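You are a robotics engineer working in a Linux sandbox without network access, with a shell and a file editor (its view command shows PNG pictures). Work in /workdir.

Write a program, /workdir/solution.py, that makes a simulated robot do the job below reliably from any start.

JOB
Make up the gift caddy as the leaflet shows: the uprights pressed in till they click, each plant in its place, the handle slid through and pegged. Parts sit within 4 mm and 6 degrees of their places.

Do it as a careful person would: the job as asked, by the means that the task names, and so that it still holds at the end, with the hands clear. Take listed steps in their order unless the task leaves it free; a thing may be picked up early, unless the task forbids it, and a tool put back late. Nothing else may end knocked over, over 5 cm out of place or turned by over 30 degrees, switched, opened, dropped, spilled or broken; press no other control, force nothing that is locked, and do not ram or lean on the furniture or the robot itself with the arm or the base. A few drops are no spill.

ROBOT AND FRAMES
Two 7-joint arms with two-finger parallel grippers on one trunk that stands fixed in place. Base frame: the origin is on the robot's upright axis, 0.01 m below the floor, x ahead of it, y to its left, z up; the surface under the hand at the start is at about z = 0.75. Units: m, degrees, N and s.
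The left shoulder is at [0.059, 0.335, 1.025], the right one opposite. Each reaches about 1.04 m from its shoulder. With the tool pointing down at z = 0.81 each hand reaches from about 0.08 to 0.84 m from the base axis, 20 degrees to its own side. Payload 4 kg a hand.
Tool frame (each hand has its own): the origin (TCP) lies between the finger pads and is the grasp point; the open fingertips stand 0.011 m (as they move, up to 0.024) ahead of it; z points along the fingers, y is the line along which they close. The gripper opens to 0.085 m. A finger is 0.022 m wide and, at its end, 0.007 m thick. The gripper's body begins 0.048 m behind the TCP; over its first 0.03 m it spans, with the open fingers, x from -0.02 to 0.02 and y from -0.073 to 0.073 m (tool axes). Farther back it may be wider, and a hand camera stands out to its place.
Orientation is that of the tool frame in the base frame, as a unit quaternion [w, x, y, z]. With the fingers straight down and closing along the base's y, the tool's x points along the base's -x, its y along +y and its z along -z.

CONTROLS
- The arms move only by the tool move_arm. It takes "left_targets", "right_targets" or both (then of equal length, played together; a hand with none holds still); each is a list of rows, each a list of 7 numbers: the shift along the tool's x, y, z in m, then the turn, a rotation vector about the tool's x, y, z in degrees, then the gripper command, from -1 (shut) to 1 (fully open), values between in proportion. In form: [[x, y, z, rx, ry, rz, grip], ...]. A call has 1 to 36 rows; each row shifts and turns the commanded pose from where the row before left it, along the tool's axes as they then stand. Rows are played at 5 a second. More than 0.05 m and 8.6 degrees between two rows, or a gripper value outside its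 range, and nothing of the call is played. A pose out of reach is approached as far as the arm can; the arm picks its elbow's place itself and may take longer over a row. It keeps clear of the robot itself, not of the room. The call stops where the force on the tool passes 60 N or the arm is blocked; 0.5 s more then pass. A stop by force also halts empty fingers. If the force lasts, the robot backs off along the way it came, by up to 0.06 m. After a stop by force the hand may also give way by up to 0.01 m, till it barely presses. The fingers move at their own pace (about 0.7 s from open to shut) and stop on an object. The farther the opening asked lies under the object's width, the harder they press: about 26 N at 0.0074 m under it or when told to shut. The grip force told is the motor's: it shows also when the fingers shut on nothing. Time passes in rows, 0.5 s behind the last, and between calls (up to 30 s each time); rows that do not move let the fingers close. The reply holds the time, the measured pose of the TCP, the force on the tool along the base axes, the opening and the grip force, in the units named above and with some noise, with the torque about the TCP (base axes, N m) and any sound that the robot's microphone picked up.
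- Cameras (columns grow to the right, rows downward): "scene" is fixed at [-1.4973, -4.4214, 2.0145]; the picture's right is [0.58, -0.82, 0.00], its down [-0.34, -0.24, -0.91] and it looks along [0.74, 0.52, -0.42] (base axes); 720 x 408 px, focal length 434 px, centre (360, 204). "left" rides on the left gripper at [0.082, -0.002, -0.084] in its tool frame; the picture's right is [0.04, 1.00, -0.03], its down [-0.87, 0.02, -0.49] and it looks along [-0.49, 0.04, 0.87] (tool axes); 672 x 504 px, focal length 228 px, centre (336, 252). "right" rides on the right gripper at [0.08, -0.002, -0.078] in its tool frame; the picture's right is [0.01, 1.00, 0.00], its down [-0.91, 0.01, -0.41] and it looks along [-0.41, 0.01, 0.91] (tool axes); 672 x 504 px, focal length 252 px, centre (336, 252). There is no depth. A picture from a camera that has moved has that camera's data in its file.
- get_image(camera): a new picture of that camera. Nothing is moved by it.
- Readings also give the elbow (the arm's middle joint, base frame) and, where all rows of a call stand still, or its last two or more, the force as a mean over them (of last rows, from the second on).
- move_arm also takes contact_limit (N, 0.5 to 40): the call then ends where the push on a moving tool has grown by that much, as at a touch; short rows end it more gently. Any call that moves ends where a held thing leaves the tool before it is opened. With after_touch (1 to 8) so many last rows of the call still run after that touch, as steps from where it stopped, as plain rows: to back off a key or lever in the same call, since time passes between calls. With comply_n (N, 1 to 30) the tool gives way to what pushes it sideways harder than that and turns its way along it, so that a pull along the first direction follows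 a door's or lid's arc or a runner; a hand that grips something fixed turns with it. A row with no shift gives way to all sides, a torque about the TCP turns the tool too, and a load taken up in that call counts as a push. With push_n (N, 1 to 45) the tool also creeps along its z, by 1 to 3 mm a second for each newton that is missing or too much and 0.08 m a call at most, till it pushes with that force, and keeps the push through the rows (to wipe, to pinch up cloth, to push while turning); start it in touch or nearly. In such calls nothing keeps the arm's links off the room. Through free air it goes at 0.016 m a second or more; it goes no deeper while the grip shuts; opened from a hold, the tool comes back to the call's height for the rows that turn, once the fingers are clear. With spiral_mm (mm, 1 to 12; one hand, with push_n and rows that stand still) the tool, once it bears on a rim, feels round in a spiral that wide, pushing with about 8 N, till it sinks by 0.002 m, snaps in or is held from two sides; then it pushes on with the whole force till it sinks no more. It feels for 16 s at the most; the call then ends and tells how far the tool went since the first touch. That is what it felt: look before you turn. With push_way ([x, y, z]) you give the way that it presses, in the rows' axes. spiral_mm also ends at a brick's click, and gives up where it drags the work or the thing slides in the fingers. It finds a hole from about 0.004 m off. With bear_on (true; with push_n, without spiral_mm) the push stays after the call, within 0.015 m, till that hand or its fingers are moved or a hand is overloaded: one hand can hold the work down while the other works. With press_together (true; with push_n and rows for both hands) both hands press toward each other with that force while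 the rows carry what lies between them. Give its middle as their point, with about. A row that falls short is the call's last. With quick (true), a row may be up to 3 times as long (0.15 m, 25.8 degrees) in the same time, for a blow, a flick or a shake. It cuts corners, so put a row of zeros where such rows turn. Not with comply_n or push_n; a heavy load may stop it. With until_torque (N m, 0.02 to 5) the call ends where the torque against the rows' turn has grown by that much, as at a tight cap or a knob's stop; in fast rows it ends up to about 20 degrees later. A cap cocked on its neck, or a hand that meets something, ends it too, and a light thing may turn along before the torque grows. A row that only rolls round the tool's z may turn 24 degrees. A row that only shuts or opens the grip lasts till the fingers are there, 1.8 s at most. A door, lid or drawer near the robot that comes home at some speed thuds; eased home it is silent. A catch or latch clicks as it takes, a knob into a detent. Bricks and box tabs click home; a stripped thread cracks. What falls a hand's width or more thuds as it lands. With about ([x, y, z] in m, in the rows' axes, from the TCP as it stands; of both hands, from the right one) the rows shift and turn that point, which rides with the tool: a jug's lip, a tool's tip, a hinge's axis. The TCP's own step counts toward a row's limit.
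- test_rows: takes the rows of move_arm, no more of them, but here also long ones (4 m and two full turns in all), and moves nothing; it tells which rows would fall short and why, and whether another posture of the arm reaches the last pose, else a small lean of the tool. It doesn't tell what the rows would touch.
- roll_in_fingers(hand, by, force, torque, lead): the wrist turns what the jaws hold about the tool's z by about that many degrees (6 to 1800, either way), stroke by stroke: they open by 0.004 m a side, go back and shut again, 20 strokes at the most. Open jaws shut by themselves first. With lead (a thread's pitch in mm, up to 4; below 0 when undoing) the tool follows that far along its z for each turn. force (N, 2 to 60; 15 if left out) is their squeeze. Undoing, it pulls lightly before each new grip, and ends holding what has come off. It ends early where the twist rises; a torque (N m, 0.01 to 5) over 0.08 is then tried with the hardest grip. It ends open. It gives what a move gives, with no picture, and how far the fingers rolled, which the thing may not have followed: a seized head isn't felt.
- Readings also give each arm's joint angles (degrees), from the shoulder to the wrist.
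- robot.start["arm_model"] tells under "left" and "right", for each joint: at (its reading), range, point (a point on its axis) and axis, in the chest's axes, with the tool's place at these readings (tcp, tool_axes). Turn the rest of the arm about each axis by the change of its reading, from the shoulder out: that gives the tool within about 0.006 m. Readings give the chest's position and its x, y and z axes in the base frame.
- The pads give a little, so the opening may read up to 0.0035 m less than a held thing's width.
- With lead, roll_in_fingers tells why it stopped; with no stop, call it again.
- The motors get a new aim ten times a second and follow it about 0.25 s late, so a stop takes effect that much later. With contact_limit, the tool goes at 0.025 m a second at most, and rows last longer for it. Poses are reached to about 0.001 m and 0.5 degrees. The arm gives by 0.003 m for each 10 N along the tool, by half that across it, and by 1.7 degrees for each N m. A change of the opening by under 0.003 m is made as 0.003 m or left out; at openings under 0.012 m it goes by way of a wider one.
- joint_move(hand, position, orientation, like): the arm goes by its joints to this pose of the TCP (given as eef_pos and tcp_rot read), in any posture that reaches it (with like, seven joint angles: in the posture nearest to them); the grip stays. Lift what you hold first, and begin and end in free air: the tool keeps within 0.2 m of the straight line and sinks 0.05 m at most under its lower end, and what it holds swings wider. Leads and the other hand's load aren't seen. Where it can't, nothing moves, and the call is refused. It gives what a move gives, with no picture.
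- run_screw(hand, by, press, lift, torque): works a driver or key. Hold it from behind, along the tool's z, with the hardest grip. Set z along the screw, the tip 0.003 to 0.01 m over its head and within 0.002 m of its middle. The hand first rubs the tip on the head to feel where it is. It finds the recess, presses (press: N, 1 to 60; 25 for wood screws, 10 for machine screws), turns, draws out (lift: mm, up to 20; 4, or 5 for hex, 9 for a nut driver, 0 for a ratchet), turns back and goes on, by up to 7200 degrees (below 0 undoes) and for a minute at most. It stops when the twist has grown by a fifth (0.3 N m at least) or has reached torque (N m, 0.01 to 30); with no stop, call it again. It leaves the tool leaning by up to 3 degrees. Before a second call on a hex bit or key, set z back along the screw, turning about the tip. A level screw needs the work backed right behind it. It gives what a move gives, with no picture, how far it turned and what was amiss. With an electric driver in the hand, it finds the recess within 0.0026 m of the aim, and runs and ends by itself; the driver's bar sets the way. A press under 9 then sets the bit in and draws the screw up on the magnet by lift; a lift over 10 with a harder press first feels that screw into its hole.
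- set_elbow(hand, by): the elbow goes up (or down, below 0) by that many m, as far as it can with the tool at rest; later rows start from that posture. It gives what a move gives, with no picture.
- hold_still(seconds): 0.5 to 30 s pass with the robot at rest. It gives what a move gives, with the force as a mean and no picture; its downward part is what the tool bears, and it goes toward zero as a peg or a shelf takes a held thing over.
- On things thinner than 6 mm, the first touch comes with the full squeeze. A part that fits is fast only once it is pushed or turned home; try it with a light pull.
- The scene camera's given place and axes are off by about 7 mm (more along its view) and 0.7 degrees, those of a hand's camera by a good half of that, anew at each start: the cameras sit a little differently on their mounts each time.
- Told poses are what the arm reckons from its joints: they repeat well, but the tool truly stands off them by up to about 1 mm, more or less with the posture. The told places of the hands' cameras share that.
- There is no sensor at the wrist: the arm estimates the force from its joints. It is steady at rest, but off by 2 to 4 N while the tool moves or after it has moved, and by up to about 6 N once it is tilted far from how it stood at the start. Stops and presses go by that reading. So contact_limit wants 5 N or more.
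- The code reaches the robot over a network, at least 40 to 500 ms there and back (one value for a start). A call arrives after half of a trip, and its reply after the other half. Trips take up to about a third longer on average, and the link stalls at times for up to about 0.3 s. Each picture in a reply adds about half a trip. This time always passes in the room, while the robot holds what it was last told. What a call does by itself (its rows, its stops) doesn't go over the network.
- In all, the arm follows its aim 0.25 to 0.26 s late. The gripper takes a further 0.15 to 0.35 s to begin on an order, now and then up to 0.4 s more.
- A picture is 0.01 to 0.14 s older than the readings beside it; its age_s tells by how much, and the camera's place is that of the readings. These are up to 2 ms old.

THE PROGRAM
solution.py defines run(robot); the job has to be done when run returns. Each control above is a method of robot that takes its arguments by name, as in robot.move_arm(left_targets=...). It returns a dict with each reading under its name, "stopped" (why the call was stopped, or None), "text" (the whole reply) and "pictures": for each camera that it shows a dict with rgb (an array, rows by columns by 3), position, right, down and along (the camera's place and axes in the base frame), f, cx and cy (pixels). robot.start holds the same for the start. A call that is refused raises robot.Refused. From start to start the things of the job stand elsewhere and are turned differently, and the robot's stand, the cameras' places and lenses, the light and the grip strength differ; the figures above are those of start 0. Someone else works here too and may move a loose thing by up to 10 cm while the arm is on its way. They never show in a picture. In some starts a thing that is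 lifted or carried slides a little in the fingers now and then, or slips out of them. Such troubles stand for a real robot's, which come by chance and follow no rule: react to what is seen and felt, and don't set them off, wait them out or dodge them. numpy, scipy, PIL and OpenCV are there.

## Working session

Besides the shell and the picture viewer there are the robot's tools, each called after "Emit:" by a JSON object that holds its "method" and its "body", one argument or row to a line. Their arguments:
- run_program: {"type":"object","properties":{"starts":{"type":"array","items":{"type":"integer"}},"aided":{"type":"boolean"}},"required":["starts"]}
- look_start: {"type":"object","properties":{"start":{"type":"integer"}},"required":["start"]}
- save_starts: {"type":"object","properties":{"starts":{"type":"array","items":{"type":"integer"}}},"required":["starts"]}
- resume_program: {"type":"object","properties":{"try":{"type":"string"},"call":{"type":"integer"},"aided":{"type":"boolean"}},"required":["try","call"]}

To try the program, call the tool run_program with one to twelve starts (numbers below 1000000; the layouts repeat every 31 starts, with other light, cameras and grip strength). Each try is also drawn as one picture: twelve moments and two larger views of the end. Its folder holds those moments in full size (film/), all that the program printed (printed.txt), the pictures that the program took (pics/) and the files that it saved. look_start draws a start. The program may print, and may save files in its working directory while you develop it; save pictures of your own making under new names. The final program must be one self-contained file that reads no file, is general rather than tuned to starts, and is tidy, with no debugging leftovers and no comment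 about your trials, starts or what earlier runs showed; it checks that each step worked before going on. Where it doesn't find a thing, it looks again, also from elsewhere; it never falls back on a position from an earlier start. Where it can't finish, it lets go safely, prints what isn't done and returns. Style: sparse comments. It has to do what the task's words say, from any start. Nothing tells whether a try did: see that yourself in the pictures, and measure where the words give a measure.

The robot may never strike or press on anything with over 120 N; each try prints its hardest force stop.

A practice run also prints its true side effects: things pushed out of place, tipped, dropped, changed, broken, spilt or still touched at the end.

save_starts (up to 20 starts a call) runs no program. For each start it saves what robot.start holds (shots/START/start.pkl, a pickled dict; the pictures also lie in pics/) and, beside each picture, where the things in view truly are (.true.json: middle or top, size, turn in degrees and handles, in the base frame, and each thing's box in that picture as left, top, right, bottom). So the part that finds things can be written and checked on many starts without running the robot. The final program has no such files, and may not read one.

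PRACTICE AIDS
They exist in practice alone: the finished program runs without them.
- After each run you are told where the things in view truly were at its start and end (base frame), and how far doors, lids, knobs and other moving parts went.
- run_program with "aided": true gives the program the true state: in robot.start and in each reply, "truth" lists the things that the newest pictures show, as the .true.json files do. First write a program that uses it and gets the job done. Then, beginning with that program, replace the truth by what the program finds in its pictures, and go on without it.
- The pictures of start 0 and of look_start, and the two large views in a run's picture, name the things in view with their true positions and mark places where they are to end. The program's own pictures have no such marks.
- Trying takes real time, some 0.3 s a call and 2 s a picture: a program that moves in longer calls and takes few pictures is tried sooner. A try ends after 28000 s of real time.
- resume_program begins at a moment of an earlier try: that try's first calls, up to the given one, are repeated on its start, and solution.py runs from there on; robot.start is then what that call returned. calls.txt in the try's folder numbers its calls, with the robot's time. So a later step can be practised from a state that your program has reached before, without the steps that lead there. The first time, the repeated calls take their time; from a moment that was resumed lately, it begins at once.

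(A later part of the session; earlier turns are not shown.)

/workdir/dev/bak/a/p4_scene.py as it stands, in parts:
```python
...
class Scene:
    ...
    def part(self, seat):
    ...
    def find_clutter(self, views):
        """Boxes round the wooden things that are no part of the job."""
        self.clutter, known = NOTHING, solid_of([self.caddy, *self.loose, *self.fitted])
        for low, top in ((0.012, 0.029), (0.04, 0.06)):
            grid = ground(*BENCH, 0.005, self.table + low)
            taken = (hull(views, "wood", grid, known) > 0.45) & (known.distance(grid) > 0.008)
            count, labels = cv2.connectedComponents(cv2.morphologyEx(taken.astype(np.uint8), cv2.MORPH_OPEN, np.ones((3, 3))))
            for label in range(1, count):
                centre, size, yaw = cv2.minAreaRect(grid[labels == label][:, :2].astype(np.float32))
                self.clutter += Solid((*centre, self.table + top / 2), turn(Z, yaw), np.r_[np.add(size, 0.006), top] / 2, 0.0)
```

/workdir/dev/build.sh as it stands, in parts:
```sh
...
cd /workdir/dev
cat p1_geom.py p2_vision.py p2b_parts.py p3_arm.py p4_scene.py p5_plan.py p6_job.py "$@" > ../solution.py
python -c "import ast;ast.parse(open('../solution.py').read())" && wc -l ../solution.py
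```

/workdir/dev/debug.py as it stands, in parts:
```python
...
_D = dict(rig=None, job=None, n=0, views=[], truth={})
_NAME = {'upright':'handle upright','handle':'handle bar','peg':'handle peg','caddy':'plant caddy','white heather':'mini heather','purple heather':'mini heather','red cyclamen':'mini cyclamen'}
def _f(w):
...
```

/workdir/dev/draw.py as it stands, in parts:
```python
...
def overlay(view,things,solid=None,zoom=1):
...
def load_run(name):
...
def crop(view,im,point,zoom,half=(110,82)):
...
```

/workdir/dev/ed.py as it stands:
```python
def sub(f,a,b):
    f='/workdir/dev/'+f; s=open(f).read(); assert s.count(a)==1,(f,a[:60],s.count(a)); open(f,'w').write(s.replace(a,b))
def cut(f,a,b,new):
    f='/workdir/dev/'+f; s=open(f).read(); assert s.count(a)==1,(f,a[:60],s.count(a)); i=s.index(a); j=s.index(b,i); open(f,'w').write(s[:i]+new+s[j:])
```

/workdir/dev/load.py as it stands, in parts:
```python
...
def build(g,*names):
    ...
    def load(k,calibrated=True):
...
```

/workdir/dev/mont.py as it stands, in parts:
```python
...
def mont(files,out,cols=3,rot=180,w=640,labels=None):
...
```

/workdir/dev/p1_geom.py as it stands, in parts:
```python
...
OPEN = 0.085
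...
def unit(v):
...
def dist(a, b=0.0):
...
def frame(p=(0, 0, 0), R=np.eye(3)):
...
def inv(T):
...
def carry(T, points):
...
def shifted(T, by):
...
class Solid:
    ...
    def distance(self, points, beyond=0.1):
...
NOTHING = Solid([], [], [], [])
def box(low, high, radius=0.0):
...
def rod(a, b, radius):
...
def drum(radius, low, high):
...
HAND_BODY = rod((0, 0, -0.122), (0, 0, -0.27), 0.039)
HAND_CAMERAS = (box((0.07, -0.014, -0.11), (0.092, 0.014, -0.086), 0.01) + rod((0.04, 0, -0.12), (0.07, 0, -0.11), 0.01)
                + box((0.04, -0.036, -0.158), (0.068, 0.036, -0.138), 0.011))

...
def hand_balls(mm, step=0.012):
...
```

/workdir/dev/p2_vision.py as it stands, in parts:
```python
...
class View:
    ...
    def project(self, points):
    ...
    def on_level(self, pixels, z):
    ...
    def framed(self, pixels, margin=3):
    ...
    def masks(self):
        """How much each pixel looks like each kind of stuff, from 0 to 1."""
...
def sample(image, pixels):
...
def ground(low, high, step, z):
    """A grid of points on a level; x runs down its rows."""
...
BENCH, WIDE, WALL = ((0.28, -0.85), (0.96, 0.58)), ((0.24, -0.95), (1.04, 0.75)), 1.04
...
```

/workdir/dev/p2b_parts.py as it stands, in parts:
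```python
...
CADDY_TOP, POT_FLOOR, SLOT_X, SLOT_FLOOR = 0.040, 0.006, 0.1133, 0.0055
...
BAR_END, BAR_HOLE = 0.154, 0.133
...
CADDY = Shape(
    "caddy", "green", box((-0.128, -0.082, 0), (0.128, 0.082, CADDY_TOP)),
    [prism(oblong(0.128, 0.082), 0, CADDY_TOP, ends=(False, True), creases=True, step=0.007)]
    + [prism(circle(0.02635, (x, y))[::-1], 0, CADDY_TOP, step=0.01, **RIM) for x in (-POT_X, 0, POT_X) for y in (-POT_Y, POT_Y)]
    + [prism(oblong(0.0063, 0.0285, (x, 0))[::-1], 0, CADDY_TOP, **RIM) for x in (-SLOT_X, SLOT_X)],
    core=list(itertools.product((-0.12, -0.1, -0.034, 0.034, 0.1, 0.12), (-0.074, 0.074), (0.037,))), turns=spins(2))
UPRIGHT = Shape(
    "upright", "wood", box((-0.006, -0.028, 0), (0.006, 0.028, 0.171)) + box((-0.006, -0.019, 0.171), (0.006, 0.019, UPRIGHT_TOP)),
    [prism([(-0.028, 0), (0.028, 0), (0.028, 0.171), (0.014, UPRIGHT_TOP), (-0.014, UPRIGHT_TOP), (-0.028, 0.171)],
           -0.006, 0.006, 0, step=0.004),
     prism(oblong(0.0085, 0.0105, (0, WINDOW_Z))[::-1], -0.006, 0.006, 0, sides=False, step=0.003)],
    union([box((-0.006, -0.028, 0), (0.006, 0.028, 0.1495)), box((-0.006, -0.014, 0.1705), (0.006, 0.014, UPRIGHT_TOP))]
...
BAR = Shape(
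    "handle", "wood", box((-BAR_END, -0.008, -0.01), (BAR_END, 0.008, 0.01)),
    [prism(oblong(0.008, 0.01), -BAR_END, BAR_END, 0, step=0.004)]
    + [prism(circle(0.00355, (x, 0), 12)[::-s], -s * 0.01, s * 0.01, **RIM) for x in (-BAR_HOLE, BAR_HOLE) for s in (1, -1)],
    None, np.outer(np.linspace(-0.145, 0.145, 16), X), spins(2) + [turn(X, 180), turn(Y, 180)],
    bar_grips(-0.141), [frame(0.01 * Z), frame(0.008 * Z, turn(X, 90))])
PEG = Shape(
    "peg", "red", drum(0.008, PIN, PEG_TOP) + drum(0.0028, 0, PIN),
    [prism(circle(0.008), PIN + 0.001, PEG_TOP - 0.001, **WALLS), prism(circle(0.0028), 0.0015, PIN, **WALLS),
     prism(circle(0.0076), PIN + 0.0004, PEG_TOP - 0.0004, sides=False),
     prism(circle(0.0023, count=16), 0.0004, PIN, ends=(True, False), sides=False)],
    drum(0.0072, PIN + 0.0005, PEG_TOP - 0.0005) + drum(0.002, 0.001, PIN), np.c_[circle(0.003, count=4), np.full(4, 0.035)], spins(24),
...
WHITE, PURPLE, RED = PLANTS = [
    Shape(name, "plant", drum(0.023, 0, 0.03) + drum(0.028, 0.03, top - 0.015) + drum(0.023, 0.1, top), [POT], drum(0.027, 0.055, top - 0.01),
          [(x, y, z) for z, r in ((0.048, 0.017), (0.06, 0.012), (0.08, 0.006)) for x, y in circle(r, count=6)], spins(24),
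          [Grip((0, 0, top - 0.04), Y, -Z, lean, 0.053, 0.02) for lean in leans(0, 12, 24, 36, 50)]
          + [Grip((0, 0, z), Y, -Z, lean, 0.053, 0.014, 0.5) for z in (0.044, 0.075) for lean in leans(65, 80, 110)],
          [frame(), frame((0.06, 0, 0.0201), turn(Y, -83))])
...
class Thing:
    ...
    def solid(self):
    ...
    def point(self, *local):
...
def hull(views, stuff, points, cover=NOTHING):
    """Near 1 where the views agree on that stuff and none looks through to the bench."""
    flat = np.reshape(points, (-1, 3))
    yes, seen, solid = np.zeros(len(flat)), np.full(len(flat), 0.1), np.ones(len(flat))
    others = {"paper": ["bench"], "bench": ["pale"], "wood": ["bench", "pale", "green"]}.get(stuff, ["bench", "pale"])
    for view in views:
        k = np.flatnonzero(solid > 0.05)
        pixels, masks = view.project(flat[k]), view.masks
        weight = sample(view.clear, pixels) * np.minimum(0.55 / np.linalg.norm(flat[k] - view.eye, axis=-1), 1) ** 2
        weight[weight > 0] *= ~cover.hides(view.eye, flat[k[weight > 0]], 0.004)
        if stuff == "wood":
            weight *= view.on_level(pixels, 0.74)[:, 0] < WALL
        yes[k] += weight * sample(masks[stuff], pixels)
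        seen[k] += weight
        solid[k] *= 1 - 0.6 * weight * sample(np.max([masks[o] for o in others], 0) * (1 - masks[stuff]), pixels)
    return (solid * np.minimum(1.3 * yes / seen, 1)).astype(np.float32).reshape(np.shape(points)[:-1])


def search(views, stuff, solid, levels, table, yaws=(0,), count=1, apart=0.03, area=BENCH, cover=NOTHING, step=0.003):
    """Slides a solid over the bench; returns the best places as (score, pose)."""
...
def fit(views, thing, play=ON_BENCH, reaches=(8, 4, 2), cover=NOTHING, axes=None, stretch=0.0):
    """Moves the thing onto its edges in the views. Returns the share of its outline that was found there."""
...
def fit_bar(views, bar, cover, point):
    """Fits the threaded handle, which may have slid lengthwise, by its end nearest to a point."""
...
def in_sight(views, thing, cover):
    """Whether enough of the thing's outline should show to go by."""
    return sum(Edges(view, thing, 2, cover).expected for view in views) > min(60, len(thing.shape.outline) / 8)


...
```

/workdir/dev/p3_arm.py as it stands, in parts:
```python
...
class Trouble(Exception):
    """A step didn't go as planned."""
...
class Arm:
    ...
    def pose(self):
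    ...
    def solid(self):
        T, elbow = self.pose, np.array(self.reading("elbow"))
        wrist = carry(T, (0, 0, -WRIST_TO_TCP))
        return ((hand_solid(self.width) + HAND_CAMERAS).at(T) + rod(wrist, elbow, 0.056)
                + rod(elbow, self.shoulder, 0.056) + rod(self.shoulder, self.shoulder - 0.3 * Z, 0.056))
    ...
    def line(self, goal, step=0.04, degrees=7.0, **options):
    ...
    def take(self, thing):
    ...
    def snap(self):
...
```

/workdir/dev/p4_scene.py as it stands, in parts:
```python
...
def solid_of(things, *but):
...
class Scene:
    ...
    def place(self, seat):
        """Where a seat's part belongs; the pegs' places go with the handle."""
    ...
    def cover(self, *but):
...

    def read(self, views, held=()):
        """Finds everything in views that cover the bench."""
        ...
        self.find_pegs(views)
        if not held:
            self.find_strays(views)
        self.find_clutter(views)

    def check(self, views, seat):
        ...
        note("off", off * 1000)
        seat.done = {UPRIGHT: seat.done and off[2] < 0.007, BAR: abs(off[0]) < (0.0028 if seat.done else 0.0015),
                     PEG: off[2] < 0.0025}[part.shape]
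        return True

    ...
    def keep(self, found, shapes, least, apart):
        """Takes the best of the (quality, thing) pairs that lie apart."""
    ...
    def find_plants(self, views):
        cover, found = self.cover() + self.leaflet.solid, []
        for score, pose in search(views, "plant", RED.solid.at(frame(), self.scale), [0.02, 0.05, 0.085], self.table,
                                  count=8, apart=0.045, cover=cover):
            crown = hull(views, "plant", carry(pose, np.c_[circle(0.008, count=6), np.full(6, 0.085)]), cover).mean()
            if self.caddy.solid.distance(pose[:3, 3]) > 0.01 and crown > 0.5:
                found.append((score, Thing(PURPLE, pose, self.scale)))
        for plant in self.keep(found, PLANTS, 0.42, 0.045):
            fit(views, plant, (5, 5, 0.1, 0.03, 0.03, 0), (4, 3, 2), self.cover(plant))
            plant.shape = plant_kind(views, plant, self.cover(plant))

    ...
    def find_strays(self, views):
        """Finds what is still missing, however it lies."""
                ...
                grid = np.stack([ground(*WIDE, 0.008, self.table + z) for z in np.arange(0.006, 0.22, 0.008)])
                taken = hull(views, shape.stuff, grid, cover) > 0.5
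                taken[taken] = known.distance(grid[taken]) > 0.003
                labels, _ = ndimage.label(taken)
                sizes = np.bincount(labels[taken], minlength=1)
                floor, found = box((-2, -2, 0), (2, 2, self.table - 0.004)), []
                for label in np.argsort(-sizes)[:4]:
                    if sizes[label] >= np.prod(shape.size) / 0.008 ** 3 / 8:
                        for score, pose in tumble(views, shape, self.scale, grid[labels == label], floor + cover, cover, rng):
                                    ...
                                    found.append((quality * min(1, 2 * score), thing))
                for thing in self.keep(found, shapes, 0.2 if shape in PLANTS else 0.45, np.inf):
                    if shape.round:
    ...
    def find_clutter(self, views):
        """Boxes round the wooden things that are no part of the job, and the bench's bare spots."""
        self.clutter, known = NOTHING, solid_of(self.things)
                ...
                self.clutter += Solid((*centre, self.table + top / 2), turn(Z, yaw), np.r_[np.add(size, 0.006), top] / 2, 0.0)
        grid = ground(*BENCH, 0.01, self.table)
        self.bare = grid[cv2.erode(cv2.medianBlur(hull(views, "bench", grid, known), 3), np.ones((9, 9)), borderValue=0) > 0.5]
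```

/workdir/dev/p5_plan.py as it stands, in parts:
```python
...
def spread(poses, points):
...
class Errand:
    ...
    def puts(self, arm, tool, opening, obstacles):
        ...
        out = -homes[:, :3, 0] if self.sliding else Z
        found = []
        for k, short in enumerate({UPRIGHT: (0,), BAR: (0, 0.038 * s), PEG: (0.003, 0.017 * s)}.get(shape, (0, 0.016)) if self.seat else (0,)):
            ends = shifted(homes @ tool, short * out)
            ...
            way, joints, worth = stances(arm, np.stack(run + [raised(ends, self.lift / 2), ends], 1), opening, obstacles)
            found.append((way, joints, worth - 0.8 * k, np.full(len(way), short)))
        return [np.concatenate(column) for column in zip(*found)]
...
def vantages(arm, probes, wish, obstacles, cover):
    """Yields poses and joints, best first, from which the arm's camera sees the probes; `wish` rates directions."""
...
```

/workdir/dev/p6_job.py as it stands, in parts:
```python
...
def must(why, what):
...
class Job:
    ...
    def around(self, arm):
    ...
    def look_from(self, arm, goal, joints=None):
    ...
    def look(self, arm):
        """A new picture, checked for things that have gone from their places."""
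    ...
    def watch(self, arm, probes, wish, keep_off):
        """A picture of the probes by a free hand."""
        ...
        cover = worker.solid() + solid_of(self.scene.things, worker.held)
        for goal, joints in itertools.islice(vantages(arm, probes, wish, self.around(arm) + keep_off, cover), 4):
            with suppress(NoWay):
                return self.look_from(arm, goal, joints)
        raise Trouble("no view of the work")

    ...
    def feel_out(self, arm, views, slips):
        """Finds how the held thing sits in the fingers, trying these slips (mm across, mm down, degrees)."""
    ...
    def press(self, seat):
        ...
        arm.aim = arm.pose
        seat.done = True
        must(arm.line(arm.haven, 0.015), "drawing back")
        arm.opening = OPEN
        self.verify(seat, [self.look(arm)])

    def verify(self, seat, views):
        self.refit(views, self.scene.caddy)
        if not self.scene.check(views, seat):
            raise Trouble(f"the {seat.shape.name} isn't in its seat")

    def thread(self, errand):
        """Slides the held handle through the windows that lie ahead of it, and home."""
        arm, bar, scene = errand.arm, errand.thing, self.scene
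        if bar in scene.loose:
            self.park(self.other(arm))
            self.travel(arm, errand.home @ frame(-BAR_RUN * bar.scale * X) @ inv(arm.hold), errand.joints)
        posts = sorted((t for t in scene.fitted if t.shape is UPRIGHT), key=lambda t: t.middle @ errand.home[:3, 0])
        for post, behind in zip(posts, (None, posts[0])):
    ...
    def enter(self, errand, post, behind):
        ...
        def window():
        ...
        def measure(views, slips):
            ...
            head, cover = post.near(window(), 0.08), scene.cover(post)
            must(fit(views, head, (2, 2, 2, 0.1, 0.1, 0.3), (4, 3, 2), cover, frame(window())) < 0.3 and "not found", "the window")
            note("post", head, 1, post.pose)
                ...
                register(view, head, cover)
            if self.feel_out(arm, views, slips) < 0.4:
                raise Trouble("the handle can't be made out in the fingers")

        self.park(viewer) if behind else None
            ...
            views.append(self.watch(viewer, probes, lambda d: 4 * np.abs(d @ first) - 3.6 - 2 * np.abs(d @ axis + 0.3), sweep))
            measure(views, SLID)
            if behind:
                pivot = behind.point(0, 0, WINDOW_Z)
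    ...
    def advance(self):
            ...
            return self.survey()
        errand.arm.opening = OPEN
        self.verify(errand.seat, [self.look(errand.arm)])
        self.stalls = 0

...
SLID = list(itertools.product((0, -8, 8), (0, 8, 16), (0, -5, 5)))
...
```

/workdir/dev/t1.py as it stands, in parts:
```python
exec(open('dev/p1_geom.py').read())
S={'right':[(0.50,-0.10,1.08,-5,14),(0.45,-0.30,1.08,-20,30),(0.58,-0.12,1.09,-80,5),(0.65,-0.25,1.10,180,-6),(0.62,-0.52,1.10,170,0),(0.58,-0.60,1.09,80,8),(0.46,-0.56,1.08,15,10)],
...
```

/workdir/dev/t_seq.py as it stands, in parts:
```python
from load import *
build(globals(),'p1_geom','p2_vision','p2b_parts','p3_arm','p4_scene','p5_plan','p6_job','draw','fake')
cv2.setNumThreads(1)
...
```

```bash
cd /workdir/dev; mkdir -p bak/r028; cp p*.py debug.py bak/r028/; grep -n "def drum" -A8 p1_geom.py; cat > e13.py <<'E'
from ed import *
sub('p1_geom.py','''HAND_CAMERAS = (box((0.07, -0.014, -0.11), (0.092, 0.014, -0.086), 0.01) + rod((0.04, 0, -0.12), (0.07, 0, -0.11), 0.01)
                + box((0.04, -0.036, -0.158), (0.068, 0.036, -0.138), 0.011))''','''HAND_FITTINGS = (box((0.07, -0.014, -0.11), (0.092, 0.014, -0.086), 0.01) + rod((0.04, 0, -0.12), (0.07, 0, -0.11), 0.01)
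                 + box((0.04, -0.036, -0.158), (0.068, 0.036, -0.138), 0.011) + drum(0.043, -0.11, -0.079))''')
import re
for f in ('p1_geom.py','p3_arm.py','p6_job.py'):
    s=open(f).read(); open(f,'w').write(s.replace('HAND_CAMERAS','HAND_FITTINGS'))
sub('p4_scene.py','''        seat.done = {UPRIGHT: seat.done and off[2] < 0.007, BAR: abs(off[0]) < (0.0028 if seat.done else 0.0015),
                     PEG: off[2] < 0.0025}[part.shape]
''','''        seat.done = {UPRIGHT: seat.done and off[2] < 0.007, BAR: abs(off[0]) < (0.0028 if seat.done else 0.002),
                     PEG: off[2] < 0.002}[part.shape]
        if part.shape is UPRIGHT and seat.done:
            self.settle_in(seat)
''')
sub('p4_scene.py','''    def read(self, views''','''    def settle_in(self, seat):
        """Notes that a seat's part is down at its place."""
        seat.part.pose = shifted(seat.part.pose, (self.place(seat) - seat.part.pose)[2, 3] * Z)

    def read(self, views''')
sub('p6_job.py','''        seat.done = True
        must(arm.line(arm.haven, 0.015), "drawing back")
        arm.opening = OPEN
        self.verify(seat, [self.look(arm)])
''','''        seat.done = True
        scene.settle_in(seat)
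        must(arm.line(arm.haven, 0.015), "drawing back")
        self.inspect(arm, seat)

    def inspect(self, arm, seat):
        """Checks a part that the hand has just left; the handle and its pegs take a look from the side."""
        bar_seat, arm.opening = self.scene.bar_seat, OPEN
        if seat.shape not in (BAR, PEG):
            return self.verify(seat, [self.look(arm)])
        side = np.sign(carry(inv(bar_seat.part.pose), arm.pose[:3, 3])[0])
        probes = np.array([bar_seat.part.point(side * x, 0, z) for x, z in ((0.16, 0), (0.15, 0.013), (BAR_HOLE, 0.03))])
        out = side * bar_seat.part.pose[:3, 0]
        view = self.watch(arm, probes, lambda d: -4 * np.abs(d @ out - 0.1) - 2 * np.abs(d[:, 2] - 0.5), NOTHING)
        for each in dict.fromkeys((bar_seat, seat)):
            self.verify(each, [view])
''')
sub('p6_job.py','''        errand.arm.opening = OPEN
        self.verify(errand.seat, [self.look(errand.arm)])
''','''        self.inspect(errand.arm, errand.seat)
''')
sub('p6_job.py','''        for goal, joints in itertools.islice(vantages(arm, probes, wish, self.around(arm) + keep_off, cover), 4):
            with suppress(NoWay):
                return self.look_from(arm, goal, joints)
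''','''        for liking in (wish, lambda d: wish(d) / 2):
            for goal, joints in itertools.islice(vantages(arm, probes, liking, self.around(arm) + keep_off, cover), 4):
                with suppress(NoWay):
                    return self.look_from(arm, goal, joints)
''')
sub('p6_job.py','''            measure(views, SLID)
''','''            measure(views + [arm.snap()] if abs(unit(views[1].eye - window()) @ first) < 0.4 else views, SLID)
''')
sub('p6_job.py','''(2, 2, 2, 0.1, 0.1, 0.3), (4, 3, 2)''','''(2, 2, 2, 0.1, 0.1, 0.3), (7, 4, 2)''')
sub('p5_plan.py','''        found = []
        for k, short''','''        out_of_view = self.sliding * 10 * max(np.linalg.norm(spread(homes, [SLOT_X * X]) - arm.shoulder * (1, -1, 1), axis=2).max() - 0.85, 0)
        found = []
        for k, short''')
sub('p5_plan.py','worth - 0.8 * k,','worth - 0.8 * k - out_of_view,')
sub('p2b_parts.py','min(60, len(thing.shape.outline) / 8)','(20 if thing.shape is PEG else 45)')
E
python e13.py; cat > t_a.py <<'E'
from load import *
build(globals(),'p1_geom','p2_vision','p2b_parts','p3_arm','p4_scene','p5_plan','p6_job','draw')
print({s.name:len(s.outline) for s in (CADDY,UPRIGHT,BAR,PEG)}, len(hand_balls(50)[0]), len(hand_balls(50,0.025)[0]))
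import re
for k in (15,13,16,4,3):
    R=load_run(f'028_start{k}'); L=open(f'/workdir/runs/028_start{k}/log.txt').read().split('\n'); W=[int(l.split()[0]) for l in L if ' watch ' in l]
    for l in L:
        if ' tip ' in l:
            n=int(l.split()[0]); vs=[R[W[W.index(n)-1]],R[n]]; v=vs[1]; S=v.scene; bar=v.held; cover=S.cover(bar)
            t=np.array(next(t['centre'] for t in v.d['truth'] if t['name']=='handle bar')); out=[]
            for slide in (0,0.012,-0.012):
                b=copy(bar); b.pose=b.pose@frame(slide*X); fit(vs,b,(.1,3,3,.4,.4,.4),(10,6,3,2),cover,b.pose); q=fit_bar(vs,b,cover,b.point(BAR_END,0,0)); out.append((round(q,2),round((b.pose[:3,3]-t)@b.pose[:3,0]*1000,1)))
            print(k,n,out)
E
python t_a.py
```

```text
149:def drum(radius, low, high):
150-    return Solid((0, 0, (low + high) / 2), np.eye(3), (radius, radius, (high - low) / 2), 0.0, True)
151-
152-
153-def union(solids):
154-    return sum(solids, NOTHING)
155-
156-
157-# ---------------------------------------------------------------- the robot's shape and reach
{'caddy': 370, 'upright': 356, 'handle': 424, 'peg': 640} 446 232
15 331 [(np.float64(0.73), np.float64(0.1)), (np.float64(0.67), np.float64(0.1)), (np.float64(0.65), np.float64(0.1))]
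15 348 [(np.float64(0.5), np.float64(0.4)), (np.float64(0.54), np.float64(26.2)), (np.float64(0.55), np.float64(0.4))]
15 360 [(np.float64(0.84), np.float64(-0.3)), (np.float64(0.77), np.float64(-0.2)), (np.float64(0.81), np.float64(-0.3))]
15 372 [(np.float64(0.69), np.float64(0.1)), (np.float64(0.63), np.float64(0.1)), (np.float64(0.59), np.float64(0.1))]
13 331 [(np.float64(0.82), np.float64(-0.1)), (np.float64(0.68), np.float64(-0.1)), (np.float64(0.66), np.float64(-0.1))]
13 345 [(np.float64(0.85), np.float64(0.3)), (np.float64(0.81), np.float64(0.3)), (np.float64(0.79), np.float64(0.3))]
13 359 [(np.float64(0.76), np.float64(0.7)), (np.float64(0.7), np.float64(0.7)), (np.float64(0.73), np.float64(0.7))]
13 375 [(np.float64(0.79), np.float64(0.4)), (np.float64(0.73), np.float64(0.4)), (np.float64(0.71), np.float64(0.4))]
16 588 [(np.float64(0.62), np.float64(3.4)), (np.float64(0.58), np.float64(14.9)), (np.float64(0.36), np.float64(1.0))]
16 605 [(np.float64(0.66), np.float64(0.3)), (np.float64(0.6), np.float64(0.3)), (np.float64(0.59), np.float64(0.3))]
4 532 [(np.float64(0.95), np.float64(1.1)), (np.float64(0.88), np.float64(1.1)), (np.float64(0.88), np.float64(1.1))]
4 549 [(np.float64(0.96), np.float64(1.4)), (np.float64(0.91), np.float64(1.4)), (np.float64(0.9), np.float64(1.4))]
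3 347 [(np.float64(0.89), np.float64(-1.2)), (np.float64(0.77), np.float64(-1.2)), (np.float64(0.8), np.float64(-1.2))]
3 364 [(np.float64(0.48), np.float64(-0.5)), (np.float64(0.49), np.float64(25.5)), (np.float64(0.41), np.float64(-0.5))]
```

```bash
cd /workdir/dev; cat > e13.py <<'E'
from ed import *
sub('p6_job.py','''            if self.feel_out(arm, views, slips) < 0.4:
                raise Trouble("the handle can't be made out in the fingers")
''','''            before = bar.pose
            must(self.feel_out(arm, views, slips) < 0.4 and "it can't be made out in the fingers", "the handle")
            bar.pose = shifted(bar.pose, axis * ((before - bar.pose)[:3, 3] @ axis))
            if slips is SLID:
                fit_bar(views, bar, scene.cover(bar), window())
            arm.take(bar)
''')
E
python e13.py; cat > t_stray.py <<'E'
from load import *
from mont import mont
import time
build(globals(),'p1_geom','p2_vision','p2b_parts','p3_arm','p4_scene','draw')
def note(*w):
    if w[0] is True and w[1]=='found': print('  ',w[2],w[3].round(1))
    if isinstance(w[0],str) and w[0]=='stray':
        t=min((t for v in V for t in v.d['truth'] if 'centre' in t),key=lambda t:dist(t['centre'],w[1].middle)); print('  stray',w[1].shape.name,(w[1].middle*1000).round(),t['name'],round(dist(t['centre'],w[1].middle)*1000),t.get('tilt'))
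for a in sys.argv[1:]:
    run,n=a.split(':'); n=int(n); R=load_run(run); K=[k for k in R if k<=n][-13:]; V=[R[k] for k in K]; S=V[-1].scene; t=time.time(); print(a); S.read(V); print('  t',round(time.time()-t))
p=np.array([.794,.224,.765]); vs=[v for v in V if v.framed(v.project(p))]
mont([crop(v,overlay(v,[],zoom=3),p,3,(60,45)) for v in vs],'/tmp/m.png',4,w=300,labels=[str(v.d['n']) for v in vs],rot=0)
E
python t_stray.py 028_start16:480
```

```text
028_start16:480
   wood [9.  7.  4.7 4.4]
   red [7.4 7.1 2.6 1.7]
   plant [4.6 4.  4.  3.9 3.9 3.6 3.6 3.5]
  stray red cyclamen [ 622. -148.  847.] mini cyclamen 70 0
  t 37
```

View /tmp/m.png

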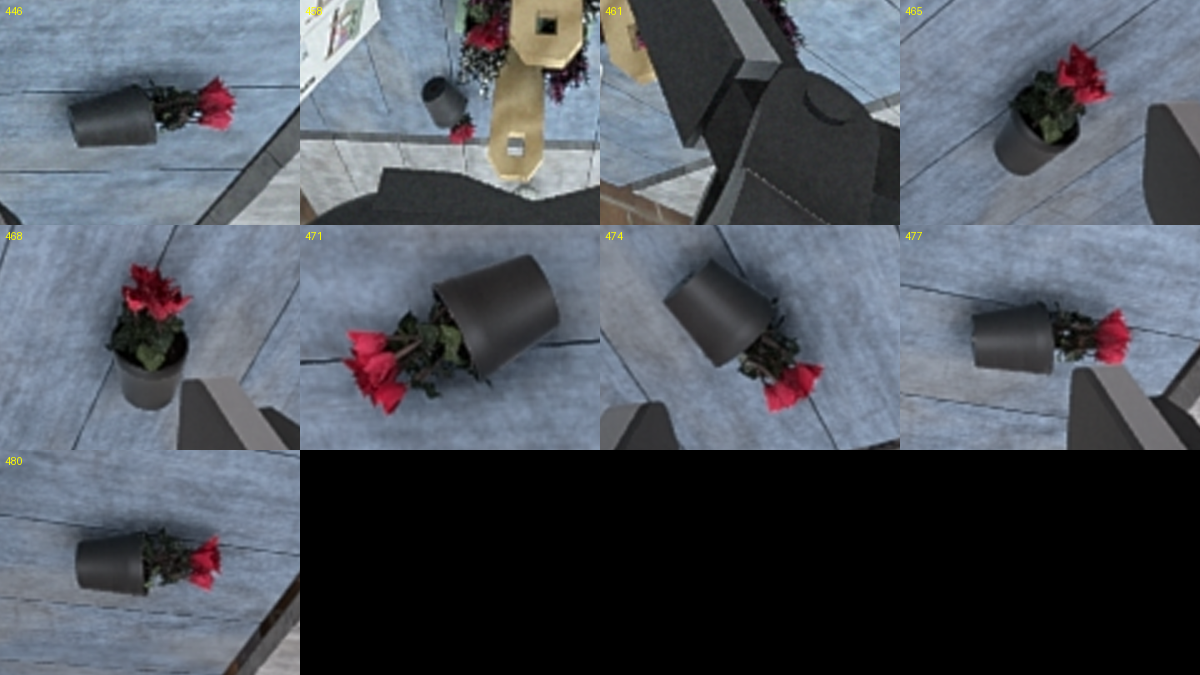

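```bash
cd /workdir/dev; cat > t_a.py <<'E'
from load import *
build(globals(),'p1_geom','p2_vision','p2b_parts','p3_arm','p4_scene','draw')
for a in sys.argv[1:]:
    run,n,stuff=a.split(':'); n=int(n); R=load_run(run); K=[k for k in R if k<=n][-13:]; V=[R[k] for k in K]; S=V[-1].scene; print(a)
    S.find_strays=lambda v:None; S.read(V)
    known, cover = solid_of(S.things) + S.leaflet.solid, S.cover() + S.leaflet.solid
    grid = np.stack([ground(*WIDE, 0.008, S.table + z) for z in np.arange(0.006, 0.22, 0.008)])
    H=hull(V, stuff, grid, cover); taken = H > 0.5
    taken[taken] = known.distance(grid[taken]) > 0.003
    labels, _ = ndimage.label(taken); sizes = np.bincount(labels[taken], minlength=1)
    for l in np.argsort(-sizes)[:8]: print('  ',sizes[l],(grid[labels==l].min(0)*1000).round(),(grid[labels==l].max(0)*1000).round(),H[labels==l].mean().round(2),(H[labels==l]>0.9).sum())
    print('  loose',[(t.shape.name,(t.pose[:2,3]*1000).round()) for t in S.loose if t.shape.stuff==stuff])
    g=ground((0.1,-1.6),(1.3,1.2),0.02,S.table); b=hull(V,'bench',g,known)>0.5; print('  bench x',g[b][:,0].min(),g[b][:,0].max(),'y',g[b][:,1].min(),g[b][:,1].max())
E
python t_a.py 028_start16:480:plant 028_start14:434:plant & python t_a.py 028_start11:909:wood 028_start11:742:red > /tmp/b.txt; wait; cat /tmp/b.txt
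```

```text
028_start16:480:plant
   1181 [ 240. -286.  837.] [336. -14. 949.] 0.75 199
   1007 [ 552. -278.  781.] [704. -30. 909.] 0.75 210
   862 [240. -22. 773.] [312. 362. 893.] 0.85 533
   719 [ 240. -518.  781.] [ 312. -342.  949.] 0.82 243
   577 [760. 162. 741.] [832. 282. 813.] 0.96 500
   347 [296. 362. 853.] [392. 490. 949.] 0.93 264
   234 [ 544. -318.  741.] [ 640. -230.  869.] 0.7 38
   130 [536. 594. 741.] [584. 650. 781.] 0.77 35
  loose []
  bench x 0.30000000000000004 1.1600000000000004 y -1.6 0.4000000000000017
028_start14:434:plant
   5152 [ 240. -374.  750.] [392. 354. 958.] 0.87 3110
   714 [288. 362. 822.] [416. 482. 958.] 0.9 489
   394 [528. -14. 750.] [592.  90. 806.] 0.87 225
   271 [ 648. -342.  790.] [ 736. -230.  910.] 0.67 31
   229 [ 424. -950.  918.] [ 472. -830.  958.] 0.97 206
   146 [ 992. -350.  846.] [1032. -278.  958.] 0.74 40
   142 [784. 354. 862.] [920. 410. 958.] 0.86 84
   141 [496. 490. 750.] [536. 546. 790.] 0.92 102
  loose [('white heather', array([581., 154.])), ('purple heather', array([757.,  58.])), ('white heather', array([300., -37.]))]
  bench x 0.1 1.2800000000000002 y -1.6 0.2800000000000016
028_start11:909:wood
   1917 [ 624. -950.  754.] [1016. -702.  962.] 0.96 1696
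   1842 [ 440. -670.  754.] [ 568. -446.  850.] 0.9 1183
   1599 [240. 490. 754.] [344. 730. 890.] 0.83 26
   916 [ 488. -406.  794.] [ 584. -206.  954.] 0.88 593
   500 [ 504. -950.  754.] [ 632. -838.  890.] 0.76 159
   302 [ 536. -510.  802.] [ 600. -430.  946.] 0.93 240
   259 [240. 666. 922.] [376. 746. 962.] 0.86 148
   106 [824. 234. 794.] [976. 330. 930.] 0.87 60
  loose []
  bench x 0.2 1.1200000000000003 y -1.6 0.24000000000000155
028_start11:742:red
   150 [552. 458. 754.] [592. 514. 794.] 0.95 122
   92 [520. 650. 882.] [568. 746. 922.] 0.94 76
   28 [864. 562. 786.] [904. 586. 834.] 0.69 5
   19 [ 568. -494.  906.] [ 576. -470.  938.] 0.81 9
   13 [760. 554. 922.] [792. 562. 962.] 0.98 12
   2 [464. 330. 922.] [472. 330. 922.] 0.6 0
   2 [ 568. -454.  874.] [ 568. -454.  882.] 0.57 0
   1 [912. 586. 778.] [912. 586. 778.] 0.55 0
  loose []
  bench x 0.22000000000000003 1.1200000000000003 y -1.6 0.24000000000000155
```

```bash
cd /workdir/dev; cat > e13.py <<'E'
from ed import *
sub('p2b_parts.py','''        if stuff == "wood":
            weight *= view.on_level(pixels, 0.74)[:, 0] < WALL
        yes[k] += weight * sample(masks[stuff], pixels)
        seen[k] += weight
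        solid[k] *= 1 - 0.6 * weight * sample(np.max([masks[o] for o in others], 0) * (1 - masks[stuff]), pixels)
''','''        behind = view.on_level(pixels, 0.74)[:, 0]
        weight *= behind < WALL if stuff == "wood" else 1  # the brick wall looks like wood
        solid[k] *= 1 - 0.6 * weight * sample(np.max([masks[o] for o in others], 0) * (1 - masks[stuff]), pixels)
        weight *= behind > 0.21 if stuff == "plant" else 1  # and the robot's stand is as dark as a pot
        yes[k] += weight * sample(masks[stuff], pixels)
        seen[k] += weight
''')
sub('p4_scene.py','''                taken = hull(views, shape.stuff, grid, cover) > 0.5
                taken[taken] = known.distance(grid[taken]) > 0.003
                labels, _ = ndimage.label(taken)
                sizes = np.bincount(labels[taken], minlength=1)
''','''                filled = hull(views, shape.stuff, grid, cover)
                taken = (filled > 0.6) & (grid[..., 1] < self.bare[:, 1].max() + 0.1)
                taken[taken] = known.distance(grid[taken]) > 0.003
                labels, _ = ndimage.label(taken)
                sizes = np.bincount(labels[taken], filled[taken] ** 4, 1)
''')
sub('p4_scene.py','np.argsort(-sizes)[:4]','np.argsort(-sizes)[:6]')
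sub('p4_scene.py','/ 0.008 ** 3 / 8:','/ 0.008 ** 3 / 12:')
sub('p4_scene.py','0.2 if shape in PLANTS else 0.45, np.inf','0.45, np.inf')
sub('p4_scene.py','''        if not held:
            self.find_strays(views)
        self.find_clutter(views)
''','''        grid = ground(*BENCH, 0.01, self.table)
        bench = cv2.medianBlur(hull(views, "bench", grid, solid_of(self.things)), 3)
        self.bare = grid[cv2.erode(bench, np.ones((9, 9)), borderValue=0) > 0.5]
        if not held:
            self.find_strays(views)
        self.find_clutter(views)
''')
sub('p4_scene.py','''        grid = ground(*BENCH, 0.01, self.table)
        self.bare = grid[cv2.erode(cv2.medianBlur(hull(views, "bench", grid, known), 3), np.ones((9, 9)), borderValue=0) > 0.5]
''','')
sub('p4_scene.py','''no part of the job, and the bench's bare spots."""''','''no part of the job."""''')
E
python e13.py; sed -i '/^p=np.array/,$d' t_stray.py; python t_stray.py 028_start16:480 028_start14:434 028_start14:178 028_start4:173 & python t_stray.py 028_start11:909 028_start11:742 028_start11:623 > /tmp/b.txt; wait; cat /tmp/b.txt; cat par.sh; cat t_scene.py | head -30
```

```text
028_start16:480
   wood [9.  7.  4.7 4.4]
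   red [7.4 7.1 2.6 1.7]
   plant [9.3 9.2 9.1 9.1 4.6 4.4 4.2 4.2]
  stray red cyclamen [794. 225. 764.] mini cyclamen 1 83
  t 61
028_start14:434
   wood [9.1 7.  4.7 4.3]
   plant [7.9 7.5 4.7 3.8]
   red [7. 6.]
   plant [9.  9.  8.8 8.6 6.  5.9 5.5 5.4]
  stray red cyclamen [559.  39. 771.] mini heather 7 83
  t 46
028_start14:178
   wood [8.8 6.5 4.7 4.4]
   plant [7.8 7.8 7.5 7.4 6.8]
   red [6.5 6.4]
  t 50
028_start4:173
   wood [8.4 7.2 5.7 5.6]
   plant [8.1 8.1 7.9 6.9 6.8]
   red [7.4 6.6]
   plant [7.9 7.8 7.8 7.7 5.8 5.8 5.7 5.7]
  stray white heather [682. 117. 772.] mini heather 1 83
  t 50
028_start11:909
   wood [4.4 3.7 3.5 3.4]
   plant [1.8]
   red [2.3]
   wood [7.6 6.  5.6 5.6 5.5 5.5 5.5 5.5]
  stray handle [ 558. -358.  909.] handle bar 2 7
  t 103
028_start11:742
   plant [1.3]
   red [1.1]
  t 65
028_start11:623
   plant [1.3]
  t 41
#!/bin/bash
export OMP_NUM_THREADS=1 OPENBLAS_NUM_THREADS=1
cd /workdir/dev; python $1 31 1 2 3 4 5 6 7 8 9 > /tmp/a.txt 2>&1 & python $1 10 11 12 13 14 15 16 17 18 19 > /tmp/b.txt 2>&1; wait; cat /tmp/a.txt /tmp/b.txt
from load import *
build(globals(),'p1_geom','p2_vision','p2b_parts','p3_arm','p4_scene')
cv2.setNumThreads(1)
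NAME={'upright':'handle upright','handle':'handle bar','peg':'handle peg','caddy':'plant caddy','white heather':'mini heather','purple heather':'mini heather','red cyclamen':'mini cyclamen'}
for k in ([int(a) for a in sys.argv[1:]] or ALL):
    V,T,z=load(k,False); t0=time.time(); S=Scene(); S.read(V); out=[str(k)]
    worst={}
    for th in [S.caddy]+S.loose:
        p=th.pose[:3,3]; t=min(T[NAME[th.shape.name]],key=lambda t:dist(t['centre'][:2],p[:2])); e=dist(t['centre'][:2],p[:2])*1000
        if 'heather' in th.shape.name and (t['size'][2]/S.scale<.1363)!=(th.shape is WHITE): out.append('COLOUR')
        if th.shape in (CADDY,BAR,UPRIGHT) and abs((heading(th.pose[:,0])-t['yaw']+90)%180-90)>2: out.append('YAW')
        if th.shape is BAR and abs(th.pose[2,2])<.9: out.append('ROLL')
        worst.setdefault(th.shape.stuff,[]).append((e,1))
    out+=['%s %d %.1f q%.2f'%(n,len(v),max(e for e,q in v),min(q for e,q in v)) for n,v in worst.items()]
    out+=[len(S.loose),len(S.bare),'yaw %.0f'%heading(S.caddy.pose[:,0])]
    print(*out,'%.0fs'%(time.time()-t0),flush=True)
    pickle.dump(dict(table=S.table,scale=S.scale,things=[(t.shape.name,t.pose,t.scale) for t in [S.caddy,S.leaflet]+S.loose],clutter=list(vars(S.clutter).values()),bare=S.bare),open(f'/workdir/data/scene{k}.pkl','wb'))
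```

```bash
cd /workdir/dev; sed -i "s/^cv2.setNumThreads(1)/cv2.setNumThreads(1)\ndef note(*w):\n    if w[0] is True and w[1]=='found' and w[2]=='plant': print(w[3].round(1),end=' ')/" t_scene.py; ./par.sh t_scene.py | cut -c1-150; sed -i "s/print('  t',round(time.time()-t))/print('  t',round(time.time()-t),[(t.shape.name,(t.pose[:2,3]*1000).round()) for t in S.loose if t.shape in PLANTS])/" t_stray.py; python t_stray.py 028_start14:434
```

```text
[8.1 8.1 7.2 6.5 6.  5.8] 31 green 1 0.5 q1.00 wood 3 0.8 q1.00 plant 6 2.1 q1.00 red 2 0.7 q1.00 11 2383 yaw -84 23s
[7.4 7.3 6.8 6.2 6.  6. ] 1 green 1 0.4 q1.00 wood 3 0.6 q1.00 plant 6 1.8 q1.00 red 2 0.5 q1.00 11 2191 yaw -93 20s
[7.7 7.6 7.6 7.5 7.4 6.2] 2 green 1 0.5 q1.00 wood 3 2.0 q1.00 plant 6 2.2 q1.00 red 2 0.3 q1.00 11 1929 yaw -19 22s
[8.1 8.1 8.  7.6 7.2 7.1] 3 green 1 0.4 q1.00 wood 3 1.0 q1.00 plant 6 0.7 q1.00 red 2 0.3 q1.00 11 1642 yaw -91 24s
[8.2 8.1 8.  7.7 7.  7. ] 4 green 1 1.1 q1.00 wood 3 2.1 q1.00 plant 6 3.6 q1.00 red 2 1.0 q1.00 11 2095 yaw -117 27s
[8.  7.9 7.7 7.7 7.6 7.2] 5 green 1 1.0 q1.00 wood 3 2.0 q1.00 plant 6 2.3 q1.00 red 2 1.7 q1.00 11 2304 yaw -94 26s
[8.3 8.3 7.9 7.7 7.5 7.4] 6 green 1 0.7 q1.00 wood 3 1.0 q1.00 plant 6 1.2 q1.00 red 2 1.2 q1.00 11 2138 yaw -46 21s
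[8.2 7.9 7.8 7.8 6.7 6.4] 7 green 1 0.2 q1.00 wood 3 1.6 q1.00 plant 6 1.1 q1.00 red 2 0.9 q1.00 11 1331 yaw -91 20s
[7.8 7.3 7.2 6.9 6.6 6.6] 8 green 1 0.5 q1.00 wood 3 0.7 q1.00 plant 6 1.1 q1.00 red 2 0.9 q1.00 11 2172 yaw -83 23s
[8.  7.9 7.6 7.3 7.1 5.7] 9 green 1 1.4 q1.00 wood 3 1.9 q1.00 plant 6 4.0 q1.00 red 2 1.2 q1.00 11 2198 yaw -86 22s
[8.  7.9 7.4 7.3 6.4 6. ] 10 green 1 1.6 q1.00 wood 3 2.4 q1.00 plant 6 2.2 q1.00 red 2 2.0 q1.00 11 1484 yaw -84 23s
[8.6 8.6 8.3 8.  6.9 6.9] 11 green 1 1.6 q1.00 wood 3 1.7 q1.00 plant 6 2.8 q1.00 red 2 2.1 q1.00 11 1945 yaw -83 24s
[7.9 7.9 7.7 7.7 6.8 6.8] 12 green 1 1.3 q1.00 wood 3 1.1 q1.00 plant 6 1.7 q1.00 red 2 1.5 q1.00 11 2123 yaw -164 22s
[8.  7.7 7.1 7.  7.  6.5] 13 green 1 1.3 q1.00 wood 3 1.3 q1.00 plant 6 1.9 q1.00 red 2 0.8 q1.00 11 1832 yaw -113 23s
[7.8 7.7 7.6 7.4 6.9 6.5] 14 green 1 1.8 q1.00 wood 3 1.9 q1.00 plant 6 1.9 q1.00 red 2 1.7 q1.00 11 1655 yaw -72 22s
[7.7 7.5 7.3 6.6 6.6 6.2] 15 green 1 0.8 q1.00 wood 3 1.5 q1.00 plant 6 2.7 q1.00 red 2 0.9 q1.00 11 2138 yaw -102 21s
[8.2 8.2 8.1 8.  6.9 6.7] 16 green 1 0.5 q1.00 wood 3 0.6 q1.00 plant 6 2.0 q1.00 red 2 0.8 q1.00 11 2095 yaw -102 20s
[8.2 8.1 8.  8.  7.  6.5] 17 green 1 1.1 q1.00 wood 3 0.9 q1.00 plant 6 2.0 q1.00 red 2 1.0 q1.00 11 2102 yaw -177 23s
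[8.1 8.1 7.9 7.9 7.4 7.1] 18 green 1 1.2 q1.00 wood 3 0.7 q1.00 plant 6 1.3 q1.00 red 2 0.7 q1.00 11 2241 yaw -78 22s
[8.3 8.3 8.2 8.2 7.6 6.9] 19 green 1 0.4 q1.00 wood 3 0.5 q1.00 plant 6 1.8 q1.00 red 2 0.6 q1.00 11 1692 yaw -65 26s
028_start14:434
   wood [9.1 7.  4.7 4.3]
   plant [7.9 7.5 4.7 3.8]
   red [7. 6.]
   plant [9.  9.  8.8 8.6 6.  5.9 5.5 5.4]
  stray red cyclamen [559.  39. 771.] mini heather 7 83
  t 28 [('white heather', array([581., 154.])), ('purple heather', array([757.,  58.])), ('white heather', array([304., -39.])), ('red cyclamen', array([585., -10.]))]
```

```bash
cd /workdir/dev; cat > e13.py <<'E'
from ed import *
sub('p4_scene.py','''            if self.caddy.solid.distance(pose[:3, 3]) > 0.01 and crown > 0.5:
                found.append((score, Thing(PURPLE, pose, self.scale)))
        for plant in self.keep(found, PLANTS, 0.42, 0.045):
            fit(views, plant, (5, 5, 0.1, 0.03, 0.03, 0), (4, 3, 2), self.cover(plant))
''','''            if self.caddy.solid.distance(pose[:3, 3]) > 0.01 and crown > 0.5 and score > 0.42:
                plants.append(Thing(PURPLE, pose, self.scale))
        found = [(fit(views, plant, (5, 5, 0.1, 0.03, 0.03, 0), (4, 3, 2), cover + solid_of(plants, plant)), plant) for plant in plants]
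        for plant in self.keep(found, PLANTS, 0.4, 0.045):
''')
sub('p4_scene.py','''        cover, found = self.cover() + self.leaflet.solid, []
        for score, pose in search(views, "plant"''','''        cover, plants = self.cover() + self.leaflet.solid, []
        for score, pose in search(views, "plant"''')
E
python e13.py;  ./par.sh t_scene.py | cut -c1-150 | awk '{print $1,$2,$3,$4,$5,$6,$7,$8,$16,$17,$18}'; python t_stray.py 028_start14:434
```

```text
[8.1 7.5 7. 6.6 6.1 5.6] 31 green plant 6 2.1
[7.6 7.6 7.2 7.1 6.5 6.3] 1 green plant 6 1.9
[6. 5.9 5.8 5.6 5.6 5.4] 2 green plant 6 2.1
[8.3 8.2 7.9 7.5 7.5 7. ] 3 q1.00 plant 6
[7. 6.7 6.7 6.3 6.1 5.3] 4 green plant 6 3.5
[7.9 7.7 7.4 7.1 6.8 6.7] 5 green plant 6 2.3
[8.5 8.4 8.1 7.9 7.9 7.8] 6 green plant 6 1.2
[8.4 8.3 8.1 7.8 7.6 7.4] 7 green plant 6 1.1
[8.3 8.1 7.8 7.6 7.5 7.3] 8 green plant 6 1.1
[7.4 7.2 7. 6.4 6.4 6.1] 9 green plant 6 4.0
[7.2 7.2 7. 7. 6.4 6. ] 10 q1.00 plant 6
[7.6 7.5 6.8 6.5 6.4 5.7] 11 green plant 6 2.9
[8.1 7.6 7.5 7.5 7.2 6.8] 12 green plant 6 1.7
[7.5 7.5 7.4 7.3 7.1 7. ] 13 q1.00 plant 6
[7.8 7.1 7. 7. 6.5 5.2] 14 green plant 6 1.9
[7.6 7.4 7.3 7.3 7.3 6.6] 15 green plant 6 2.8
[8.7 8.5 8.3 8.1 7.6 6.7] 16 green plant 6 2.0
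[8.5 8.2 8.1 7.7 7.4 7.1] 17 green plant 6 2.1
[8.4 8.3 8.3 7.9 7.5 6.6] 18 green plant 6 1.3
[8.4 8.1 8. 8. 7.3 5.7] 19 green plant 6 1.9
028_start14:434
   wood [9.1 7.  4.7 4.3]
   plant [8.2 6.8 3.2]
   red [7. 6.]
   plant [9.  8.8 8.7 5.8 5.8 5.6 5.6 5.4]
  stray white heather [556.  46. 772.] mini heather 2 83
   plant [5.6 5.3 5.2 3.6 3.1 3.1 2.5 0. ]
  stray red cyclamen [263.  -8. 770.] handle bar 266 0
  t 36 [('purple heather', array([757.,  58.])), ('white heather', array([581., 154.])), ('white heather', array([585., -10.])), ('red cyclamen', array([268., -64.]))]
```

```bash
cd /workdir/dev; cat > moved.py <<'E'
import pickle,sys,glob,re,numpy as np
for f in sorted(glob.glob(f'/workdir/runs/{sys.argv[1]}_start*/views.pkl')):
    try: D=pickle.load(open(f,'rb'))
    except Exception: continue
    L=open(f.replace('views.pkl','log.txt')).read(); seen={}; out=[]
    cap={'mini heather':4,'mini cyclamen':2,'handle peg':2,'handle upright':2}
    cad=next((t['centre'] for d in D for t in d['truth'] or [] if t['name']=='plant caddy'),None)
    for d in D:
        for t in d['truth'] or []:
            if 'centre' not in t or 'size' not in t: continue
            c=np.array(t['centre']); P=seen.setdefault(t['name'],[])
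            if c[2]-t['size'][2]/2<cad[2]-0.01 and (t['name']=='plant caddy' or np.hypot(*(c-cad)[:2])>0.135) and all(np.hypot(*(c-p)[:2])>0.015 for p in P):
                P.append(c)
                if len(P)>cap.get(t['name'],1): out.append((d['n'],t['name'][-8:],(c[:2]*1000).astype(int).tolist()))
    print(f.split('/')[3],'relays',[int(l.split()[0]) for l in L.split('\n') if 'PLAN' in l and l.endswith('None')][:4],'slips',[int(l.split()[0]) for l in L.split('\n') if 'slipped' in l],out[:4]) if out else None
E
python moved.py '02[3-9]'
```

```text
023_start13 relays [593] slips [] [(28, ' pumpkin', [569, 539]), (615, 'ndle peg', [368, -35]), (762, 'leaflet', [866, 838])]
023_start4 relays [302] slips [226] [(210, ' pumpkin', [582, 688]), (232, 'cyclamen', [833, -15]), (336, ' heather', [571, 38])]
023_start5 relays [] slips [] [(29, ' pumpkin', [647, 560])]
023_start8 relays [] slips [] [(32, ' pumpkin', [605, 641])]
027_start1 relays [] slips [296] [(28, ' pumpkin', [676, 551])]
027_start12 relays [] slips [] [(28, ' pumpkin', [599, 469])]
027_start2 relays [303] slips [] [(28, ' pumpkin', [668, 556]), (107, 'nt caddy', [641, -249]), (144, ' upright', [531, -210]), (337, 'cyclamen', [631, -73])]
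027_start3 relays [279, 348, 419, 490] slips [] [(28, ' pumpkin', [616, 536]), (311, ' heather', [680, 108]), (381, ' heather', [570, -90]), (451, ' heather', [569, -31])]
027_start31 relays [363, 431, 501, 570] slips [] [(464, ' heather', [478, 78])]
027_start6 relays [] slips [] [(32, ' pumpkin', [712, 646])]
027_start7 relays [240, 312, 380, 449] slips [] [(30, ' pumpkin', [756, 443]), (275, ' heather', [612, -50]), (343, ' heather', [640, 49]), (411, ' heather', [561, -1])]
027_start9 relays [509] slips [343] [(32, ' pumpkin', [697, 646]), (531, 'ndle peg', [550, 118])]
028_start10 relays [] slips [] [(31, ' pumpkin', [594, 598])]
028_start11 relays [] slips [] [(31, ' pumpkin', [659, 466]), (582, 'ndle peg', [-79, 1174]), (883, 'ndle peg', [551, -456])]
028_start13 relays [] slips [] [(28, ' pumpkin', [569, 539])]
028_start14 relays [303, 367] slips [134, 260] [(31, ' pumpkin', [730, 544]), (140, 'cyclamen', [272, 62]), (264, ' heather', [558, 46])]
028_start15 relays [] slips [] [(222, ' pumpkin', [701, 746])]
028_start16 relays [] slips [197, 337, 437] [(32, ' pumpkin', [712, 625]), (201, ' heather', [595, 187]), (343, ' heather', [483, 286]), (443, 'cyclamen', [794, 224])]
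028_start18 relays [] slips [] [(31, ' pumpkin', [664, 589])]
028_start19 relays [] slips [] [(32, ' pumpkin', [676, 637])]
028_start3 relays [] slips [] [(28, ' pumpkin', [616, 536])]
028_start31 relays [187] slips [] [(121, ' pumpkin', [630, 744]), (213, ' heather', [501, -60])]
028_start4 relays [345, 627] slips [132, 466] [(135, ' heather', [682, 117]), (181, ' pumpkin', [582, 688]), (383, ' heather', [560, 9]), (654, 'ndle peg', [561, 52])]
028_start7 relays [46, 470, 606, 741] slips [] [(31, ' pumpkin', [756, 443]), (73, ' upright', [601, -60]), (494, 'ndle bar', [571, -160]), (764, 'ndle bar', [591, -101])]
```

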